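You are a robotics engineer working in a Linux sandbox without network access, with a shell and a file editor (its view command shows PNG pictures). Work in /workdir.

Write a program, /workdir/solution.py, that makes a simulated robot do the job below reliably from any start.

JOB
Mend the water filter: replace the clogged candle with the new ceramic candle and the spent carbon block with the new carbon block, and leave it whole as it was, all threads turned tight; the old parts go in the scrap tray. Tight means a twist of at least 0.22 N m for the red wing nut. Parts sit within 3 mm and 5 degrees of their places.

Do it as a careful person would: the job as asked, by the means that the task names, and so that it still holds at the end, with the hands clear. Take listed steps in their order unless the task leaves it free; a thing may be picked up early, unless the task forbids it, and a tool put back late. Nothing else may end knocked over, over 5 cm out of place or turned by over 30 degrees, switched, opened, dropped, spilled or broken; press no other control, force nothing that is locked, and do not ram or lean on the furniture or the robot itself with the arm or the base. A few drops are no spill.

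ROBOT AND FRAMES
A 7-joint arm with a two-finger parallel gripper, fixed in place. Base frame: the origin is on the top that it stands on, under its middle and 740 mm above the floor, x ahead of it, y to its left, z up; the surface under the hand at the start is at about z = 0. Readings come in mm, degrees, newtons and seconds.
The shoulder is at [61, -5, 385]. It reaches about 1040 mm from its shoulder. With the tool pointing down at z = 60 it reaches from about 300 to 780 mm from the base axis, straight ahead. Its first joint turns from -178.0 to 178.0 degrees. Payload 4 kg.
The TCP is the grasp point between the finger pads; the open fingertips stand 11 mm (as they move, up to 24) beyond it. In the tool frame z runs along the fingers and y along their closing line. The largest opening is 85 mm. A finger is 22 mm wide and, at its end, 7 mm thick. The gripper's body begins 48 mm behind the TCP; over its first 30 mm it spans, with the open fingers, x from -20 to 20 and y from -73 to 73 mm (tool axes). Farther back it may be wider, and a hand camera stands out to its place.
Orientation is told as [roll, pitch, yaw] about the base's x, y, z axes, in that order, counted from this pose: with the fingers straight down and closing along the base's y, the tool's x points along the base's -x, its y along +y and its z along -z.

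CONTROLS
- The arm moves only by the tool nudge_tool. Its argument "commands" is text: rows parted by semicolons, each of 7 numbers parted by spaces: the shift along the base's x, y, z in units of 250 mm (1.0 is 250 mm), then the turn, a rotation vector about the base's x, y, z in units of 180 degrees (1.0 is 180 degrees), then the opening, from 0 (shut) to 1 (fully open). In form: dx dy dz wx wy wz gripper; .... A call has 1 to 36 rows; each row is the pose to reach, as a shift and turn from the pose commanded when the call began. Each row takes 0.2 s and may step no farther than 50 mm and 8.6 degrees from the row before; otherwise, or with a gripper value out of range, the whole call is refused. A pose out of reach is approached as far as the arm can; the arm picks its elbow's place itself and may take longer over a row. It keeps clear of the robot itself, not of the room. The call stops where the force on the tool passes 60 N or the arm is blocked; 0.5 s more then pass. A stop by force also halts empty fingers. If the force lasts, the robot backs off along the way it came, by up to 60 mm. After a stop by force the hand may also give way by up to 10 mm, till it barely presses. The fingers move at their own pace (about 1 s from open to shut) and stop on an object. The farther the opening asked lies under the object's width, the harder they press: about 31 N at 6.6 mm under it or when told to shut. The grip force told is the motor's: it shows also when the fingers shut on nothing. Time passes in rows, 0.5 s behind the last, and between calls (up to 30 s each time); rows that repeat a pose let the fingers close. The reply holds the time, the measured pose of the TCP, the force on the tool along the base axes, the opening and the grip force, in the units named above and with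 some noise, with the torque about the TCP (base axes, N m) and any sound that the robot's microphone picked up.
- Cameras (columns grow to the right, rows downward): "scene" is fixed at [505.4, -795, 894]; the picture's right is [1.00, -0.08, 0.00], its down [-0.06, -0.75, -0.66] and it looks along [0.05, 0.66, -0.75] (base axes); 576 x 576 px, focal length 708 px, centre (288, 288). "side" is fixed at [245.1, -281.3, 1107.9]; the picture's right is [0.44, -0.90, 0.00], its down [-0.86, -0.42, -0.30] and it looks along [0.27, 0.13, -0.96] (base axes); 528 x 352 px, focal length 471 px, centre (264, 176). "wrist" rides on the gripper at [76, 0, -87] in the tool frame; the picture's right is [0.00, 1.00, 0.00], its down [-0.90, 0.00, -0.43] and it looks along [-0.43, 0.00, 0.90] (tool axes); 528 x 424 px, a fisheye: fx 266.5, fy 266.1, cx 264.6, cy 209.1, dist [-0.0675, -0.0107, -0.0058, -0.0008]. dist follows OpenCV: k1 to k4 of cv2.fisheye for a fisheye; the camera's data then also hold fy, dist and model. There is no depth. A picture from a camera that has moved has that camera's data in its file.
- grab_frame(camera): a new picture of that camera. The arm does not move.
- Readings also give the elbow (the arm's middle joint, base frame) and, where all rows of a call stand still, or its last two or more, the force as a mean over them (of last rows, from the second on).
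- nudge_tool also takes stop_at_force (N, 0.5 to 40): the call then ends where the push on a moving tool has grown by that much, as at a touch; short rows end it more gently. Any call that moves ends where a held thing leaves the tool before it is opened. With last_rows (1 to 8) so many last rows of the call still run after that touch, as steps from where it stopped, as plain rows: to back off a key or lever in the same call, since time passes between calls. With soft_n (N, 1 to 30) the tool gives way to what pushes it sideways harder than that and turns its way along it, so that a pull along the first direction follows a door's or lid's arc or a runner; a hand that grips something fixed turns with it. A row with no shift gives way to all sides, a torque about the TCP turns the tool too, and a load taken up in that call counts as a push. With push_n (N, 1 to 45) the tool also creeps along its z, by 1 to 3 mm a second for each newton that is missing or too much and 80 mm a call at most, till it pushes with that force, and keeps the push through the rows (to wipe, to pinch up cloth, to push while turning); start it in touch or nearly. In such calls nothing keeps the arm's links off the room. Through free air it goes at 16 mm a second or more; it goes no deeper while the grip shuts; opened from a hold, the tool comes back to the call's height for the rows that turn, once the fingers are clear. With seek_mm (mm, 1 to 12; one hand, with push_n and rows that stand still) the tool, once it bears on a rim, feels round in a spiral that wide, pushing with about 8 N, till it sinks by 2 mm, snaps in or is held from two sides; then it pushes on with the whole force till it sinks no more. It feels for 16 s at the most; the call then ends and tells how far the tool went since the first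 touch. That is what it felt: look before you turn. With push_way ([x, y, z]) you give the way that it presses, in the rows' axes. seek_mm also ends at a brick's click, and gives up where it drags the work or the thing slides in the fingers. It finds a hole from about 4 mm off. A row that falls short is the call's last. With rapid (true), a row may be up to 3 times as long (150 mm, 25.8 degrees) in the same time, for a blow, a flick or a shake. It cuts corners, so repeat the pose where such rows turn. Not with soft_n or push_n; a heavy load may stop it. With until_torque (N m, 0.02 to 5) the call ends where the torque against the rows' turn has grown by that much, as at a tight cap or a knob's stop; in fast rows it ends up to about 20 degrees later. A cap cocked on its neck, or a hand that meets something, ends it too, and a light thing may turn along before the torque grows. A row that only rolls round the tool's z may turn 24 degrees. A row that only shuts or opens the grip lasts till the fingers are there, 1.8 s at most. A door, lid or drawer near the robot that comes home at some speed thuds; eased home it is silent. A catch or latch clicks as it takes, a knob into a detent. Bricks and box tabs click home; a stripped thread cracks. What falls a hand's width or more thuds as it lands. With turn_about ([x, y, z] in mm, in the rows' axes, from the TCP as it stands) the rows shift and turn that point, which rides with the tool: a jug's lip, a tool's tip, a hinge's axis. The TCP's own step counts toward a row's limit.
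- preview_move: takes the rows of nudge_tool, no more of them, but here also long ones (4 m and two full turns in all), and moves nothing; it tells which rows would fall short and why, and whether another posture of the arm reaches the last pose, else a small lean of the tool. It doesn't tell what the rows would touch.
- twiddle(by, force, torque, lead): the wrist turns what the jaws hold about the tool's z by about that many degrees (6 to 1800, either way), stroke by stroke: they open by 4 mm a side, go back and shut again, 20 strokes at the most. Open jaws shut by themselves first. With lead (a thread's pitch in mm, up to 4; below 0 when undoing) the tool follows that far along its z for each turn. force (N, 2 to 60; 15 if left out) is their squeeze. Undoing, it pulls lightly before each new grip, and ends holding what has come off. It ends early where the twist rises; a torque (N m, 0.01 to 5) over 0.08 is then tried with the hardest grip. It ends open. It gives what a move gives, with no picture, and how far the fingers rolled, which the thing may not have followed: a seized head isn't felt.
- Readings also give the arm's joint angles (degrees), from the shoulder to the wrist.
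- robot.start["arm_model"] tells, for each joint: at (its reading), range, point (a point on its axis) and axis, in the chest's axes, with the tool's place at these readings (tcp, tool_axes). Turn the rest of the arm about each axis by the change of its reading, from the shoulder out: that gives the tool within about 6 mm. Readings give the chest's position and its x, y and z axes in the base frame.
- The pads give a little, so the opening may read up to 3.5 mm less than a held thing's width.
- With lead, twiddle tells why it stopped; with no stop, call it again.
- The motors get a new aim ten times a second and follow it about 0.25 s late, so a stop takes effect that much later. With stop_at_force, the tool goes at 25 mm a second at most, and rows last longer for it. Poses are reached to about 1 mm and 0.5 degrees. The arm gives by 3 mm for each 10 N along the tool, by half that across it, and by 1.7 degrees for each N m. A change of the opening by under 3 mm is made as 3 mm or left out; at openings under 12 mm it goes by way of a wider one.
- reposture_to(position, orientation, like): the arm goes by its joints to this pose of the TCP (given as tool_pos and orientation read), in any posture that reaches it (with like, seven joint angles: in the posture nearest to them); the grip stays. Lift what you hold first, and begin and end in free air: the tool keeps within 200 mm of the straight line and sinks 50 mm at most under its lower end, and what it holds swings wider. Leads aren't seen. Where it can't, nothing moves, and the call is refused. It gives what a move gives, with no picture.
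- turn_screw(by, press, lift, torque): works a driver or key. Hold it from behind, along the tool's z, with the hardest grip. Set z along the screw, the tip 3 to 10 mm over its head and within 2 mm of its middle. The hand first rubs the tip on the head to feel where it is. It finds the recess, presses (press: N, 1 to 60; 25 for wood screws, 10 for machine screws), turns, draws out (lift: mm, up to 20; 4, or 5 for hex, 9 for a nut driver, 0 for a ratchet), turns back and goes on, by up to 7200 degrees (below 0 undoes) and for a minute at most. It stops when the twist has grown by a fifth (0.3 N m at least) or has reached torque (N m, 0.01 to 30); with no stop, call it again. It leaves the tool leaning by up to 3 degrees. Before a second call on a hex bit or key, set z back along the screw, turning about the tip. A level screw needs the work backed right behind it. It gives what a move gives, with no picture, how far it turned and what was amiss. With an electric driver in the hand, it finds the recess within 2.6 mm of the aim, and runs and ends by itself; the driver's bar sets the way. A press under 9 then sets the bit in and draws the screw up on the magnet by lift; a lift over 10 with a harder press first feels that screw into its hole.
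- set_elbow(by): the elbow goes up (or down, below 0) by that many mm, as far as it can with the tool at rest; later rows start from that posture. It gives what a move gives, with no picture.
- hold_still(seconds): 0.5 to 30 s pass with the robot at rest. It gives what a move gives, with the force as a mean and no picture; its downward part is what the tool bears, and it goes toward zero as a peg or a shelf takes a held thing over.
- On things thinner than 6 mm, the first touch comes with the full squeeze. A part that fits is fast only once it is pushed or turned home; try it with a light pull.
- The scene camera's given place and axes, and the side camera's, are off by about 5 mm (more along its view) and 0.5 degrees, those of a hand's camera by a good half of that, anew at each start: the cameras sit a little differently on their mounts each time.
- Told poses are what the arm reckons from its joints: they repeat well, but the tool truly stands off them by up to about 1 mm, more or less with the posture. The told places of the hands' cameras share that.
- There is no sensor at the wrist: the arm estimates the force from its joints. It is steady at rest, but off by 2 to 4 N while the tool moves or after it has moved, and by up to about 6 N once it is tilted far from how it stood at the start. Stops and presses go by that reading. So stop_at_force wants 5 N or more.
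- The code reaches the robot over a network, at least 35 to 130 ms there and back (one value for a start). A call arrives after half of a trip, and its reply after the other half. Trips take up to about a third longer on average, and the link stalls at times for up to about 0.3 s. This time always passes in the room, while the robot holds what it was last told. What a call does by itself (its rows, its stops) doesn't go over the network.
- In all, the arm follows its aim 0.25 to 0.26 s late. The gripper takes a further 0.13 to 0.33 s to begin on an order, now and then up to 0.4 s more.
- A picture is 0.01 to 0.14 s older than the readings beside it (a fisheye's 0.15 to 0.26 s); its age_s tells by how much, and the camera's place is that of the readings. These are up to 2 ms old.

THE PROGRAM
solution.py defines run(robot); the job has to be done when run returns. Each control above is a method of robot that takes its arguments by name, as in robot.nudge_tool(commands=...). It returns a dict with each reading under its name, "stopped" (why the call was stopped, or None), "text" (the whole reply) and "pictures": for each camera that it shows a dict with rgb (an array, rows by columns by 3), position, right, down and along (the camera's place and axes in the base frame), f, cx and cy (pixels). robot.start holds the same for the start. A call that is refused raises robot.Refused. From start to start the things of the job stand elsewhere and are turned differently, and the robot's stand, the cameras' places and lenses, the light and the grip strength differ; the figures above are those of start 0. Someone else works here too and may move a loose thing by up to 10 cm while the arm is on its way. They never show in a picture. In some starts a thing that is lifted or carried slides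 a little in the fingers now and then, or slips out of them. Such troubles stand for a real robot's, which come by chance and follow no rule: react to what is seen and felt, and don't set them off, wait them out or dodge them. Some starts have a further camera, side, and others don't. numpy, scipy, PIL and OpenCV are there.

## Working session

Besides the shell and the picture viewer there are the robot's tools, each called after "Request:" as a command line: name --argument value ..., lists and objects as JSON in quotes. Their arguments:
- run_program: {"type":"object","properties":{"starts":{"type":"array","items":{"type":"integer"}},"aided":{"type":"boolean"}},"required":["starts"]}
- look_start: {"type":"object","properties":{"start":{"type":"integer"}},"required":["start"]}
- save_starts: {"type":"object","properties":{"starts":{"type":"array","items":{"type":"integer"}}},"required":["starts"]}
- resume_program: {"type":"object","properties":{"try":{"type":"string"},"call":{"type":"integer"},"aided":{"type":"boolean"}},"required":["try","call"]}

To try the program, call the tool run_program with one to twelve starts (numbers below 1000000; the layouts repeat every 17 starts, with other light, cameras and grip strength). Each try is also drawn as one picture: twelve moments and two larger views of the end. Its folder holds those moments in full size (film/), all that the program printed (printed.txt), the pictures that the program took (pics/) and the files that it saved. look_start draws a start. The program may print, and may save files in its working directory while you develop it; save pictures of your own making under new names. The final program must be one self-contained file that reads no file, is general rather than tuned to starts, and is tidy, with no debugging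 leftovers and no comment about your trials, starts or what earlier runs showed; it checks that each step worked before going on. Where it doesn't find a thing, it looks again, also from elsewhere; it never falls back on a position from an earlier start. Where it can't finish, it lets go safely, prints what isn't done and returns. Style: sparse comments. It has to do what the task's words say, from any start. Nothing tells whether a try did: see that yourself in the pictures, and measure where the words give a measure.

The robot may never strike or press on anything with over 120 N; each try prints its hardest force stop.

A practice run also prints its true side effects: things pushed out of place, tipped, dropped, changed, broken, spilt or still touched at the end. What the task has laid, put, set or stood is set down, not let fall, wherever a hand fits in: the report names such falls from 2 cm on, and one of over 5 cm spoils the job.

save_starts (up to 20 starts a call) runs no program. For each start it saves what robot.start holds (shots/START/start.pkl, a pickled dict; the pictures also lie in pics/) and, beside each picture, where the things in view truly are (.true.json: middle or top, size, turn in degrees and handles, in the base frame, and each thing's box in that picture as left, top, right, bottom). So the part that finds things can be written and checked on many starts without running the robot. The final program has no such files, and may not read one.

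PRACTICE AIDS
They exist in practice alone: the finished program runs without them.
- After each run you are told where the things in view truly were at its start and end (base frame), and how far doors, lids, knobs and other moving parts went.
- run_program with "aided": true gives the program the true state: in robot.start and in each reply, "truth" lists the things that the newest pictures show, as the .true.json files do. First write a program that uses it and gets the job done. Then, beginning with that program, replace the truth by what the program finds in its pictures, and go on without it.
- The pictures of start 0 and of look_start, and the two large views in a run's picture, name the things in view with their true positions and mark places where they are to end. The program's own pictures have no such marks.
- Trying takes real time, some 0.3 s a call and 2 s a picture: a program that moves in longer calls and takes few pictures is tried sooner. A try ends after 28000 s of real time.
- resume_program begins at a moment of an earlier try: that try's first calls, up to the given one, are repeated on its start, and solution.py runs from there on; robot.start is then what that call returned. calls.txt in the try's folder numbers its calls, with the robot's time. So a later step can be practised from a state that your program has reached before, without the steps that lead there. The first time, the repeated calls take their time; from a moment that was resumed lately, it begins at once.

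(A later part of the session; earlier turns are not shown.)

```bash
cd /workdir; cat src/e_job.py
```

```text
# ---------------------------------------------------------------- the job

NUT_OPENING = 52.0
NUT_PULL = 2.2
TIGHT = 0.38


class Job:
    def __init__(self, robot):
        self.room = Room()
        self.hand = Hand(robot, self.room)
        self.eyes = Eyes(robot, self.hand, self.room)
        self.thread_left = THREAD_TOP - NUT_SEAT

    def steps(self):
        room = self.room
        yield "find the things", self.eyes.survey
        yield "measure the filter", self.eyes.calibrate
        for part in room.new:
            yield "set out the " + part.name, lambda part=part: self.bring(part, "table")
        for part in [room.nut, room.bar] + room.bells:
            yield "take off the " + part.name, lambda part=part: self.bring(part, "table")
        for old, new in zip(room.old, room.new):
            yield "scrap the " + old.name, lambda part=old: self.bring(part, "tray")
            yield "fit the " + new.name, lambda part=new: self.bring(part, "filter")
        for part in room.bells + [room.bar, room.nut]:
            yield "put back the " + part.name, lambda part=part: self.bring(part, "filter")
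        yield "tighten the wing nut", self.tighten

    def whereabouts(self, part):
        room = self.room
        off = inv(room.seat(part)) @ part.pose
        if part is room.nut:
            if norm(off[:2, 3]) < 3 and -2 < off[2, 3] < THREAD_TOP - NUT_SEAT + 3 and lean(off) < 8:
                return "filter"
        elif norm(off[:2, 3]) < 3 and abs(off[2, 3]) < 2.5 and lean(off) < 4:
            return "filter"
        if np.all(np.abs(apply(inv(room.tray.pose), part.middle())) < (92, 67, 70)):
            return "tray"
        on_base = np.abs(apply(inv(room.base.pose), part.middle()))
        beside = on_base[0] > 115 or on_base[1] > 65
        return "table" if beside and part.standing() and (part not in room.new or handy(room, part)) else None

    def bring(self, part, place):
        """Get a part onto the table, into the tray or into its seat in the filter."""
        for _ in range(8):
            try:
                if self.whereabouts(part) == place:
                    return
                goal, target = self.pick(part, place)
                self.put(part, goal, target)
                self.eyes.check(part)
            except Setback as setback:
                self.recover(setback, part)
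        raise GiveUp("it went wrong too often")

    def recover(self, setback, part):
        print("Setback: %s." % setback)
        hand = self.hand
        if hand.held:
            self.set_down()
        hand.open(max(hand.opening, opening_for(part)))
        self.back_off()
        self.eyes.find(part)

    def back_off(self):
        for raised in lifted(self.hand.aim, self.hand.aim[2, 3] + HOVER):
            self.hand.line(raised, step=15)

    def set_down(self):
        """Put the held part on the table or, failing that, lower it till it rests and let go."""
        hand, part = self.hand, self.hand.held
        try:
            self.back_off()
            self.put(part, self.plan_held(part), "table")
        except (Setback, GiveUp):
            with contextlib.suppress(Slipped):
                while hand.held and hand.feel(up(hand.aim, -100)):
                    pass
            hand.release(opening_for(part))

    def plan(self, part, place):
        """A grip and a goal; where no grip suits both ends, the goal is a stop on the table."""
        room = self.room
        if place == "filter":
            move = part.standing() and plan_move(room, part, [(0, room.seat(part))], 20, heading_matters=True)
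        elif place == "tray":
            move = plan_move(room, part, room.tray_spots(part))
        else:
            move = None
        if move:
            return move + (place,)
        spots = room.free_spots(part)
        move = plan_move(room, part, spots)
        if not move and not part.standing():
            flat = [(cost, spot @ rz(azimuth(spot[:3, 3]) + way) @ shift(-part.height / 2, 0, part.width / 2) @ ry(90))
                    for cost, spot in spots[:3] for way in (0, 180)]
            move = plan_move(room, part, flat)
        if not move:
            raise GiveUp("the %s cannot be reached" % part.name)
        return move + ("table",)

    def pick(self, part, place):
        hand, room = self.hand, self.room
        if part is room.nut and self.whereabouts(part) == "filter":
            self.unscrew()
            return self.plan_held(part), "table"
        for _ in range(6):
            T, goal, target = self.plan(part, place)
            grip = inv(part.pose) @ T
            hand.open(opening_for(part))
            hand.travel(up(T, HOVER))
            if self.eyes.check(part) > 8:
                continue
            T = above_table(part.pose @ grip, part.width)
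            hand.line(up(T, HOVER - 10))
            if not hand.feel(T):
                raise Setback("the hand met something on its way to the " + part.name)
            if self.eyes.check(part) < 4:
                break
            self.back_off()
        else:
            raise Setback("the %s does not stay put" % part.name)
        self.grasp(part)
        hand.line(up(hand.aim, rise_for(room, part, part.pose)), step=12)
        return goal, target

    def grasp(self, part):
        hand = self.hand
        hand.open(0)
        if abs(hand.gap - part.width) > 3.5:
            raise Setback("the fingers missed the " + part.name)
        hand.take(part)

    def plan_held(self, part):
        """The best free spot for the part in the hand."""
        options = [(cost + pose_cost(self.room, part, spot @ rz(spin) @ inv(self.hand.grip), HOVER), spot @ rz(spin))
                   for cost, spot in self.room.free_spots(part, 4) for spin in ANY_WAY]
        cost, goal = min(options, key=lambda option: option[0], default=(np.inf, None))
        if cost == np.inf:
            raise GiveUp("there is no room for the " + part.name)
        return goal

    def put(self, part, goal, place):
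        hand, room = self.hand, self.room
        if place == "filter" and part is room.nut:
            goal = up(goal, THREAD_TOP - NUT_SEAT)
        rise = rise_for(room, part, goal)
        holder = {"filter": room.base, "tray": room.tray}.get(place)
        self.eyes.check_grip()
        for _ in range(4):
            hand.travel(up(goal, rise) @ inv(hand.grip))
            self.eyes.check_grip()
            if holder is None:
                break
            on_holder = inv(holder.pose) @ goal
            moved = self.eyes.check_holder(holder)
            goal = holder.pose @ on_holder
            if moved < 8:
                break
        T = goal @ inv(hand.grip)
        if place == "filter":
            self.insert(part, T, rise)
        else:
            hand.line(up(T, 14), step=12)
            if hand.feel(up(T, -6)):
                hand.feel(up(T, -25))
        hand.release(opening_for(part))
        hand.line(up(hand.aim, HOVER), step=15)

    def insert(self, part, T, rise):
        """Lower the held part into its seat; where it lands on a rim, try again a little to the side."""
        hand = self.hand
        reach = {Nut: 1.0, Bar: 1.0, Bell: 2.0}.get(type(part), 3.0)
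        ring = [(r * np.cos(a), r * np.sin(a)) for r, n in ((1.2, 6), (2.4, 10))
                for a in np.linspace(0, 2 * np.pi, n, endpoint=False)]
        start = rise - 8
        for dx, dy in [(0, 0)] + ring:
            aim = shift(dx * reach, dy * reach) @ T
            hand.line(up(aim, start), step=10)
            hand.feel(up(aim, -5))
            if part is self.room.bar and 3 < hand.pose[2, 3] - T[2, 3] < 12:
                hand.feel(up(aim, -7), 16)
            high = hand.pose[2, 3] - T[2, 3]
            print("   insert", dx, dy, "high %.1f" % high)
            if high < 3:
                return
            start = high + 4
            hand.line(up(hand.aim, 4), step=10)
        raise Setback("the %s does not go into its seat" % part.name)

    def nut_pose(self, height, spin):
        """The tool's pose to pinch the nut's hub, with the last joint at spin."""
        x, y = self.room.base.pose[:2, 3]
        nut = self.room.nut
        return shift(x, y, height + nut.grip_height + nut.grip_reach) @ pointing(azimuth(np.array([x, y])) + spin)

    def reach_nut(self, way):
        """Put the open fingers round the nut, ready for a stroke; returns the last joint's angle."""
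        hand, nut = self.hand, self.room.nut
        spin = (bearing(nut.pose[:2, 0]) - azimuth(nut.pose[:3, 3]) + 90 + 50 * way) % 180 - 90 - 50 * way
        T = self.nut_pose(nut.pose[2, 3], spin)
        hand.open(NUT_OPENING)
        hand.travel(up(T, 30))
        if not hand.feel(T):
            raise Setback("the hand met something on its way to the nut")
        return spin

    def unscrew(self):
        """Turn the nut under a light pull, half a turn at a time, till it follows the pull."""
        hand, nut = self.hand, self.room.nut
        angle = 90 - self.reach_nut(1)
        start = nut.pose[2, 3]
        for _ in range(24):
            self.pinch_nut()
            rise = min(PITCH * angle / 360, max(THREAD_TOP - start, 0))
            level, height = up(hand.aim, rise), hand.pose[2, 3] + rise
            hand.roll(angle, rise + NUT_PULL)
            start += rise
            print("   stroke", start, "gap", hand.gap, "rose %.1f" % (hand.pose[2, 3] - height), hand.joints.round())
            if hand.pose[2, 3] - height > 0.5 * NUT_PULL:
                hand.roll(-15, NUT_PULL, step=5)
                hand.roll(15, step=5)
                print("   then rose %.1f" % (hand.pose[2, 3] - height))
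                if hand.pose[2, 3] - height > 1.3 * NUT_PULL:
                    break
            hand.line(up(hand.aim, level[2, 3] - hand.aim[2, 3]))
            hand.open(NUT_OPENING)
            angle = 180
            hand.roll(-angle)
        else:
            raise GiveUp("the nut does not come free")
        nut.pose = hand.pose @ inv(grip_pose(nut, 0, 0))
        hand.take(nut)
        hand.roll(-90, rise_for(self.room, nut, nut.pose), step=10)

    def pinch_nut(self):
        self.hand.open(0)
        if not 12 < self.hand.gap < 24:
            raise Setback("the fingers missed the wing nut")

    def tighten(self):
        """Run the nut down in half turns, and the last of its thread in small steps."""
        hand, nut = self.hand, self.room.nut
        angle = 90 + self.reach_nut(-1)
        for _ in range(24):
            left = self.thread_left
            self.thread_left = max(left - PITCH * angle / 360, 0)
            if self.thread_left > 0.6 * PITCH:
                self.pinch_nut()
                hand.roll(-angle, self.thread_left - left)
            elif self.careful_stroke(angle, left - self.thread_left):
                break
            print("   stroke", self.thread_left, "gap", hand.gap, "twist", hand.twist, hand.pose[:3, 3], hand.joints.round())
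            hand.open(NUT_OPENING)
            self.eyes.log_nut(0)
            angle = 180
            hand.roll(angle)
        else:
            raise GiveUp("the nut does not get tight")
        hand.line(up(hand.aim, HOVER), step=15)
        self.eyes.check(nut)

    def careful_stroke(self, angle, sink):
        """Turn in small steps; True, with the fingers open, once the nut has resisted enough."""
        hand = self.hand
        rest = hand.mean_twist()
        self.pinch_nut()
        count = int(np.ceil(angle / 10))
        for _ in range(count):
            hand.roll(-angle / count, -sink / count, step=5)
            print("      twist %.2f gap %.1f" % (hand.twist - rest, hand.gap))
            if hand.twist - rest > TIGHT:
                loaded = hand.mean_twist()
                self.eyes.log_nut(0)
                print("      loaded %.2f" % (loaded - rest))
                if loaded - rest > TIGHT:
                    hand.open(NUT_OPENING)
                    rest = hand.mean_twist()
                    print("      against open %.2f" % (loaded - rest))
                    if loaded - rest > TIGHT:
                        return True
                    self.pinch_nut()
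        return False


def run(robot):
    job = Job(robot)
    steps = list(job.steps())
    for n, (name, step) in enumerate(steps):
        try:
            print("Step:", name)
            step()
        except (GiveUp, Setback) as trouble:
            print("Stopped: %s. Not done: %s." % (trouble, "; ".join(name for name, _ in steps[n:])))
            return
    print("The filter is mended.")
```

```bash
cd /workdir; cat dev/truth_eyes.py dev/vis.py dev/tune.py dev/replay.py dev/sheet.py
```

```text
import json, time, os
NAMES = {"wing nut": "red wing nut", "clamp bar": "clamp bar", "candle's bell": "filter bell", "carbon block's bell": "filter bell",
         "clogged candle": "clogged candle", "spent carbon block": "spent carbon block", "new candle": "new ceramic candle", "new carbon block": "new carbon block"}

class Eyes:
    def __init__(self, robot, hand, room):
        self.robot, self.hand, self.room = robot, hand, room
        self.truth = {}
        self.views = [View(p) for p in robot.start["pictures"].values()]
        self.t0 = time.time()
        self.note(robot.start)

    def note(self, o):
        fresh = {}
        for t in o["truth"]:
            fresh.setdefault(t["name"], []).append(t)
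        self.truth.update(fresh); self.fresh = fresh

    def snap(self, tag, cam="wrist"):
        o = self.robot.grab_frame(camera=cam)
        self.note(o)
        pic = o["pictures"][cam]
        h = self.hand
        with open("log.jsonl", "a") as f:
            f.write(json.dumps(dict(tag=tag, cam=cam, call=self.robot.calls, pose=h.pose.tolist(), gap=h.gap, joints=h.joints.tolist(), held=h.held and h.held.name,
                                    truth=o["truth"], position=list(map(float, pic["position"])))) + "\n")
        return View(pic, self.views[-1].wood if cam == "wrist" and False else None)

    def true_pose(self, part, view=None):
        ts = self.fresh.get(NAMES[part.name])
        if not ts:
            self.snap("scene", "scene")
            ts = self.fresh.get(NAMES[part.name]) or self.truth[NAMES[part.name]]
        if isinstance(part, Bell):
            other = self.room.bells[1 - self.room.bells.index(part)]
            ts = sorted(ts, key=lambda t: norm(np.array(t["centre"]) - part.middle()) - norm(np.array(t["centre"]) - other.middle()))
        t = ts[0]
        c = np.array(t["centre"], float)
        self.told = t
        if t["tilt"] < 30:
            yaw = t["yaw"]
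            if part.pose is not None and isinstance(part, (Bar, Nut)) and abs(wrap(yaw - bearing(part.pose[:2, 0]))) > 90: yaw += 180
            foot = t["foot_top_z"][0] if t["tilt"] == 0 else c[2] - part.height / 2
            return shift(c[0], c[1], foot) @ rz(yaw)
        if isinstance(part, (Bar, Nut)) or abs(t["tilt"] - 90) > 5:
            raise GiveUp("odd pose %s" % t)
        v = self.snap("lying")
        best = None
        for s in (90, -90):
            T = shift(*c) @ rz(t["yaw"] + s) @ ry(90) @ shift(z=-part.height / 2)
            if isinstance(part, Bell):
                u = v.project(apply(T, [0, 0, 131])).round().astype(int)
                w = v.rgb[max(u[1] - 5, 0):u[1] + 6, max(u[0] - 5, 0):u[0] + 6]
                score = (w[..., 2] - w[..., 0]).max() if w.size else -50
            else:
                score = LYING * s
            if best is None or score > best[0]: best = score, T
        return best[1]

    def survey(self):
        room, hand = self.room, self.hand
        t = self.truth["red wing nut"][0]
        room.base.pose = shift(*t["centre"][:2]) @ rz(self.truth["filter base"][0]["yaw"])
        self.base_start = self.truth["filter base"][0]
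        for part in [room.nut, room.bar] + room.bells + room.old:
            part.pose = room.seat(part)
        t = self.truth["twin scrap"][0]
        room.tray.pose = shift(*t["top"][:2]) @ rz(t["yaw"])
        az = azimuth(room.base.pose[:3, 3])
        hand.open(85)
        if hand.pose[2, 3] < 390: hand.line(up(hand.aim, 400 - hand.pose[2, 3]))
        order = (-40, 0, 40) if azimuth(hand.pose[:3, 3]) < az else (40, 0, -40)
        for d in order:
            hand.travel(shift(*SHOULDER[:2]) @ rz(az + d) @ shift(480, 0, 400) @ pointing(0, 12 if d else 30))
            self.views.append(self.snap("survey"))
        for cam in self.robot.start["pictures"]:
            if cam != "wrist": self.views.append(self.snap("survey", cam))
        self.fresh = self.truth
        for part in room.new:
            part.pose = self.true_pose(part)
        room.map_table(self.views)
        im = np.zeros(MAP_SIZE + (3,), np.uint8); im[room.to_edge > 0] = (80, 130, 170); im[room.to_tall < 0] = (255, 255, 255)
        for t in room.things(): im[t.distance(map_points().reshape(-1, 3) + (0, 0, 20)).reshape(MAP_SIZE) < 3] = (255, 0, 0)
        im[np.abs(map_points()[..., :2] @ room.wall[:2] + room.wall[2]) < 6] = (0, 0, 255); print("wall", room.wall.round(2))
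        cv2.imwrite("map.png", cv2.resize(im[::-1, ::-1], None, fx=3, fy=3, interpolation=cv2.INTER_NEAREST))

    def calibrate(self):
        hand, room = self.hand, self.room
        p = room.base.pose[:3, 3]
        for spin, z in ((-135, 225), (-45, 270), (45, 225), (135, 270), (0, 225)):
            hand.travel(shift(p[0], p[1], z) @ pointing(azimuth(p) + spin))
            self.snap("calib")

    def check(self, part):
        self.snap("check " + part.name)
        T = self.true_pose(part)
        moved = norm(apply(T, [0, 0, part.height / 2]) - part.middle())
        print("   check", part.name, "moved %.1f" % moved, self.told["centre"], self.told["yaw"], self.told["tilt"], "t=%.0f real %.0f" % (self.robot.clock, time.time() - self.t0))
        if moved > 2.5 or abs(lean(T) - lean(part.pose)) > 3 or isinstance(part, (Nut, Bar)) and abs(wrap(bearing(T[:2, 0]) - bearing(part.pose[:2, 0]))) > 4:
            part.pose = T
        else:
            part.pose = shift(*(apply(T, [0, 0, part.height / 2]) - part.middle())) @ part.pose
        if moved > 5:
            self.robot.hold_still(seconds=1)
            return moved + self.check(part)
        return moved

    def check_grip(self):
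        hand = self.hand; part = hand.held
        self.snap("held " + part.name)
        ts = self.fresh.get(NAMES[part.name], [])
        ts = sorted(ts, key=lambda t: norm(np.array(t["centre"]) - part.middle()))
        if ts:
            d = np.array(ts[0]["centre"]) - part.middle()
            print("   held", part.name, "off", (hand.pose[:3, :3].T @ d).round(1), "tilt", ts[0]["tilt"], "expected %.0f" % lean(part.pose), "gap", hand.gap)
            if 1.8 < norm(d) < 30:
                part.pose = shift(*d) @ part.pose
                hand.take(part)

    def check_holder(self, holder):
        room = self.room
        if holder is room.tray:
            t = self.truth["twin scrap"][0]; T = shift(*t["top"][:2]) @ rz(t["yaw"])
            moved = norm(T[:3, 3] - holder.pose[:3, 3])
        else:
            t = self.truth["filter base"][0]
            if not hasattr(self, "base0"): self.base0 = self.base_start
            moved = norm(np.array(t["centre"]) - self.base0["centre"]); T = holder.pose
            if moved > 1.5: print("   BASE MOVED", t, self.base0)
            return 0
        if moved > 3:
            print("   HOLDER MOVED", holder.name, moved); holder.pose = T
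        return moved

    def find(self, part):
        self.robot.hold_still(seconds=2)
        self.snap("find " + part.name, "scene")
        self.check(part)
        for other in self.room.parts:
            ts = self.truth.get(NAMES[other.name], [])
            d = min(norm(np.array(t["centre"]) - other.middle()) for t in ts)
            if d > 4: print("   ALSO MOVED", other.name, ts)

    def log_nut(self, turned):
        if True:
            self.snap("tighten")
            print("      nut", turned, "twist", self.hand.twist, "gap", self.hand.gap, "heading %.0f" % bearing(self.hand.pose[:2, 0]), [(t["yaw"], t["foot_top_z"]) for t in self.fresh.get("red wing nut", [])])

LYING = 1

class Spy:
    def __init__(self, robot):
        self._r, self.calls, self.clock = robot, 0, 0
        self.start, self.Refused = robot.start, robot.Refused
        self.f = open("calls.log", "w")
    def __getattr__(self, name):
        def call(**kw):
            try:
                o = getattr(self._r, name)(**kw)
            except self.Refused as e:
                print("   REFUSED", name, kw, e); raise
            self.calls += 1
            if "clock" in o:
                keys = ['clock','tool_pos','orientation','force','moment','finger_gap','gripper_force']
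                ex = [l for l in o['text'].split('\n') if l.split(':')[0] not in keys + ['elbow','chest position','chest axes',"joints allow a turn about the tool's z of",'joint angles','mean force']]
                if name != "grab_frame":
                    self.clock = o["clock"]
                    self.f.write("%d %s %s j=%s %s\n" % (self.calls, name[:5], ' '.join(str(o.get(k)).replace(' ','') for k in keys), [round(v) for v in o.get('joint angles', [])], '; '.join(ex))); self.f.flush()
            return o
        return call
_run = run
_print = print
def print(*a):
    with open("debug.txt", "a") as f: _print(*a, file=f)
    if not str(a[0]).startswith(("   ", "Step", "wall")): _print(*a)
def run(robot):
    _run(Spy(robot))
"""Helpers for offline vision work."""
import sys; sys.path.insert(0,'/workdir/dev')
from replay import *
from sheet import sheet
exec(''.join(open('/workdir/src/'+f).read() for f in ('a_geometry.py','b_room.py','c_view.py')))
RUNS=sorted(glob.glob('/workdir/runs/01[79]_start*'))
def balls_of(e):
    b=hand_balls(e['gap']); b=b[b[:,2]>-80] if e['cam']=='wrist' else b
    return np.column_stack([apply(np.array(e['pose']),b[:,:3]),b[:,3]+1.5])
def view_of(e,mount=np.eye(4)):
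    return View(picture(e['file']),balls_of(e),mount if e['cam']=='wrist' else np.eye(4))
def truth_of(e,name): return [t for t in e['truth'] if t['name']==name]
def base_truth(S):
    for e in S:
        if truth_of(e,'red wing nut') and truth_of(e,'filter base'):
            return shift(*truth_of(e,'red wing nut')[0]['centre'][:2])@rz(truth_of(e,'filter base')[0]['yaw'])
def overlay(view,items,box=None,s=3,margin=14):
    im=Image.fromarray(np.asarray(view.lens['rgb'])); pts=[]
    for thing,pose,others in items:
        o=Outline(view,thing,pose,others)
        if len(o.points): pts.append(o.pixels(pose)[0])
    pts=np.vstack(pts) if pts else np.array([[264.,212]])
    if box is None:
        c=(pts.min(0)+pts.max(0))/2; h=(pts.max(0)-pts.min(0)).max()/2+margin; box=[int(v) for v in (c[0]-h,c[1]-h,c[0]+h,c[1]+h)]
    k=640/(box[2]-box[0]); a=np.array(im.crop(box).resize((640,int((box[3]-box[1])*k)),Image.BICUBIC))
    for u,v in (pts-box[:2]+0.5)*k-0.5: cv2.circle(a,(int(round(u)),int(round(v))),1,(0,255,255),-1)
    return Image.fromarray(a)
class Model(Thing):
    def __init__(s,*e,solids=(rod(1,0,1),)): s.edges=np.concatenate(e); s.pose=None; s.solids=solids
def mounts():
    return pickle.load(open('/workdir/dev/mounts.pkl','rb'))
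exec(open('/workdir/dev/vis.py').read())
MT=mounts()
def wing(s,t,a,b,c,d,e,f):
    R=[oblong((x1-x0)/2,t,z)+((x0+x1)/2,0,0) for x0,x1,z in ((6,a,1.5),(6,b,c),(d,20.5,e),(f,f+4.5,18))]
    return loft([r*(s,s,1) for r in R],'red',spacing=2)
def nut(r0,r1,h,hole,*w): return Model(lathe([(r0,0),(r1,h)],'red',sides=20),line_on(circle(hole,h,0,12),'red'),wing(1,*w),wing(-1,*w),solids=Nut.solids)
def candle(r,top,c,rf,hf): return Model(lathe([(rf,0),(rf,hf),(r,hf+0.5)]+dome(r,top,c),'any',marked=[1]),solids=(rod(19,0,100),))
def block(r,rb,z1,z2,top,c): return Model(lathe([(r,0),(r,z1),(rb,z1+.5),(rb,z2-.5),(r,z2),(r,top-c),(r-c,top)],['green','green','any','any','green','green','green'],marked=[1,4]),solids=Block.solids)
def bell(r,top,c,k,kt): return Model(lathe([(r,0)]+dome(r,top,c),'any'),lathe([(k,top),(k,kt)],'blue',sides=16))
def tray(a,b,h,c,a0,b0): return Model(loft([oblong(a0,b0,0,c-4),oblong(a,b,h,c)],'orange',spacing=8))
def bar(l,w,hole,mid): return Model(loft([oblong(l,w,0),oblong(l,w,12)],'any',marked=[1],spacing=3),*[line_on(circle(q,12,x,16),'any') for x,q in((-57,hole),(0,mid),(57,hole))],solids=Bar.solids)
J={'nut':(nut,[8.2,7.8,10,4.3,2,10,19,9,9,13,13],'red wing nut',[.4,.4,.6,.4,.3,2,1,1,1,1,1]),
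 'new':(candle,[20,110,11,20.3,20],'new ceramic candle',[.3,1,2,.3,2]),'old':(candle,[20,110,9,20.3,20],'clogged candle',[.3,1,2,.3,2]),
 'block':(block,[20.4,19.3,22,97,107,1],'new carbon block',[.3,.3,2,1,.6,.4]),'spent':(block,[20.4,19.3,22,97,107,1],'spent carbon block',[.3,.3,2,1,.6,.4]),
 'bell':(bell,[29.3,127,4,4.5,135],'filter bell',[.3,1,1.5,.3,.8]),'tray':(tray,[100,75,35,16,93,68],'twin scrap',[1.5,1.5,2,3,2,2]),'bar':(bar,[76,13,6.1,5],'clamp bar',[.3,.2,.3,.3])}
for key in sys.argv[1:]:
    f,p,name,d=J[key]; D=[]
    for r in RUNS[:12:2]:
        S=shots(r); cand=[]
        for e in S:
            if e['cam']!='wrist' or (e['held'] and key!='tray'): continue
            for t in truth_of(e,name):
                c=np.array(t.get('centre',t.get('top')),float); dist=norm(c-e['position'])
                if t.get('tilt',0) or (key in('bell','bar') and c[2]>80) or (key in('old','spent') and c[2]<70): continue
                if key in('old','spent') and not any(w in e['tag'] for w in('clogged','spent','new')): continue
                if key=='tray' and not ('held' in e['tag'] or 'survey' in e['tag']): continue
                if dist<(450 if key=='tray' else 300): cand.append((dist,e,shift(c[0],c[1],0 if key=='tray' else t['foot_top_z'][0])@rz(t['yaw'])))
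        cand.sort(key=lambda c:c[0])
        for k in sorted(set(np.linspace(0,len(cand)-1,4).astype(int))) if cand else []:
            v=view_of(cand[k][1],MT[r][0]); v.maps={n:v.maps[n] for n in('red','green','blue','orange')}; v.wide_edges=None; D.append((v,cand[k][2]))
    def ev(p):
        m=f(*p); return np.mean([fit([v],m,T,[],T,[1,1,0,0,0,2 if key in('nut','bar','tray') else 0],reaches=(2,1.2))[2] for v,T in D])
    p=np.array(p,float); best=ev(p); print(key,len(D),'start %.3f'%best)
    for sc in (1,1,0.5):
        for i in range(len(p)):
            for sg in (1,-1):
                ok=False
                while True:
                    q=p.copy(); q[i]+=sg*sc*d[i]; s=ev(q) if q[i]>0.1 else 0
                    if s>best+0.0005: best,p,ok=s,q,True
                    else: break
                if ok: break
    print('  ',key,p.round(2).tolist(),'%.3f'%best,flush=True)
"""Load the solution's classes and a run's pictures."""
import sys, json, glob, os, pickle, time
import numpy as np
from PIL import Image
def load(build='/workdir/solution.py'):
    g = {'__name__': 'sol'}
    exec(compile(open(build).read(), build, 'exec'), g)
    return g
def picture(f):
    d = json.load(open(f.replace('.png', '.json')))
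    d = {k: (np.array(v) if isinstance(v, list) else v) for k, v in d.items()}
    d['rgb'] = np.asarray(Image.open(f).convert('RGB'))
    return d
def shots(run):
    files = sorted((f for f in glob.glob(f'{run}/pics/*.png') if not os.path.basename(f).startswith('000_')), key=lambda f: int(os.path.basename(f).split('_')[0]))
    out = [json.loads(l) for l in open(f'{run}/log.jsonl')]
    for e, f in zip(out, files):
        e['file'] = f; assert e['cam'] in f, (e['cam'], f)
    return out[:len(files)]
"""sheet.py run idx... : contact sheet of logged pictures"""
import sys; sys.path.insert(0,'/workdir/dev')
from replay import *
from PIL import ImageDraw
def sheet(ims, labels, cols=5, w=396, out='/tmp/a.png'):
    h=int(w*ims[0].size[1]/ims[0].size[0])
    W=Image.new('RGB',(w*cols,h*((len(ims)+cols-1)//cols)))
    for i,(im,l) in enumerate(zip(ims,labels)):
        im=im.resize((w,h),Image.LANCZOS); ImageDraw.Draw(im).text((3,3),l,fill=(255,255,0)); W.paste(im,(w*(i%cols),h*(i//cols)))
    W.save(out)
if __name__=='__main__':
    S=shots(sys.argv[1])
    if len(sys.argv)==2: print([(i,e['tag']) for i,e in enumerate(S) if e['tag']!='tighten'])
    else:
        idx=[int(a) for a in sys.argv[2:]]
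        sheet([Image.open(S[i]['file']).convert('RGB') for i in idx],['%d %s'%(i,S[i]['tag']) for i in idx])
```

```bash
cd /workdir; ls runs; ls shots | head -50; python3 dev/sheet.py runs/017_start1; cat shots/0/*scene.true.json 2>/dev/null | head -c 2500; ls shots/0 shots/0/pics
```

```text
002_start0
003_start0
005_start0
006_start0
007_start0
008_start0
009_start0
010_start0
011_start0
012_start0
013_start0
014_start0
015_start1
015_start14
016_start10
016_start7
017_start1
017_start10
017_start2
017_start7
018_start1
019_start20
019_start21
019_start22
019_start23
019_start25
019_start26
019_start27
019_start28
019_start29
019_start30
019_start32
019_start33
0
1
10
11
12
13
14
15
16
17
18
19
2
20
21
22
23
24
25
26
27
28
29
3
30
31
32
33
4
41
44
5
58
6
7
8
9
[(0, 'survey'), (1, 'survey'), (2, 'survey'), (3, 'survey'), (4, 'survey'), (5, 'calib'), (6, 'calib'), (7, 'calib'), (8, 'calib'), (9, 'calib'), (10, 'held wing nut'), (11, 'held wing nut'), (12, 'check wing nut'), (13, 'check clamp bar'), (14, 'check clamp bar'), (15, 'held clamp bar'), (16, 'held clamp bar'), (17, 'check clamp bar'), (18, "check candle's bell"), (19, "check candle's bell"), (20, "held candle's bell"), (21, "held candle's bell"), (22, "check candle's bell"), (23, "check carbon block's bell"), (24, "check carbon block's bell"), (25, "held carbon block's bell"), (26, "held carbon block's bell"), (27, "check carbon block's bell"), (28, 'check clogged candle'), (29, 'check clogged candle'), (30, 'held clogged candle'), (31, 'held clogged candle'), (32, 'check clogged candle'), (33, 'check new candle'), (34, 'check new candle'), (35, 'held new candle'), (36, 'held new candle'), (37, 'check new candle'), (38, 'check spent carbon block'), (39, 'check spent carbon block'), (40, 'held spent carbon block'),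 (41, 'held spent carbon block'), (42, 'check spent carbon block'), (43, 'check new carbon block'), (44, 'check new carbon block'), (45, 'held new carbon block'), (46, 'held new carbon block'), (47, 'check new carbon block'), (48, "check candle's bell"), (49, "check candle's bell"), (50, "held candle's bell"), (51, "held candle's bell"), (52, "check candle's bell"), (53, "check carbon block's bell"), (54, "check carbon block's bell"), (55, "held carbon block's bell"), (56, "held carbon block's bell"), (57, "check carbon block's bell"), (58, 'check clamp bar'), (59, 'check clamp bar'), (60, 'held clamp bar'), (61, 'held clamp bar'), (62, 'held clamp bar'), (63, 'held clamp bar'), (64, 'find clamp bar'), (65, 'check clamp bar'), (66, 'check clamp bar'), (67, 'check clamp bar'), (68, 'held clamp bar'), (69, 'held clamp bar'), (70, 'check clamp bar'), (71, 'check wing nut'), (72, 'check wing nut'), (73, 'held wing nut'), (74, 'held wing nut'), (75, 'check wing nut'), (93, 'check wing nut'), (94, 'check wing nut')]
shots/0:
pics
start.pkl

shots/0/pics:
000_scene.json
000_scene.png
000_scene.true.json
000_side.json
000_side.png
000_side.true.json
000_wrist.json
000_wrist.png
000_wrist.true.json
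```

View /workdir/start0/pics/000_scene.png

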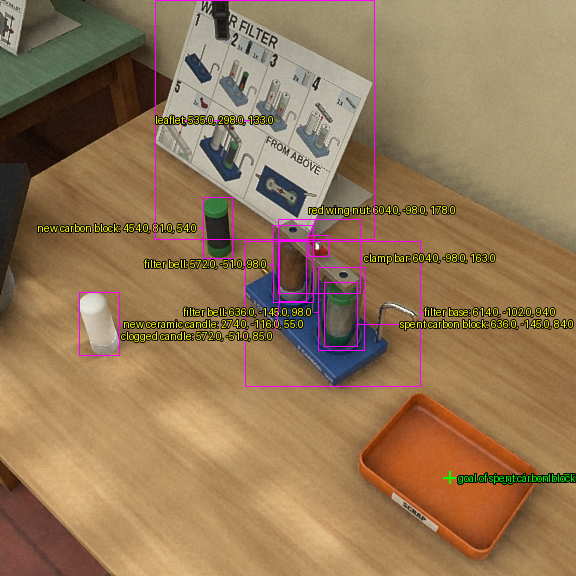

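```bash
cd /workdir; python3 dev/sheet.py runs/017_start1 0 1 2 3 5 6 10 12 13 14 15 18 19 20 22 28 29 30 32 33 34 36 37 43 44
```

```text
(no output)
```

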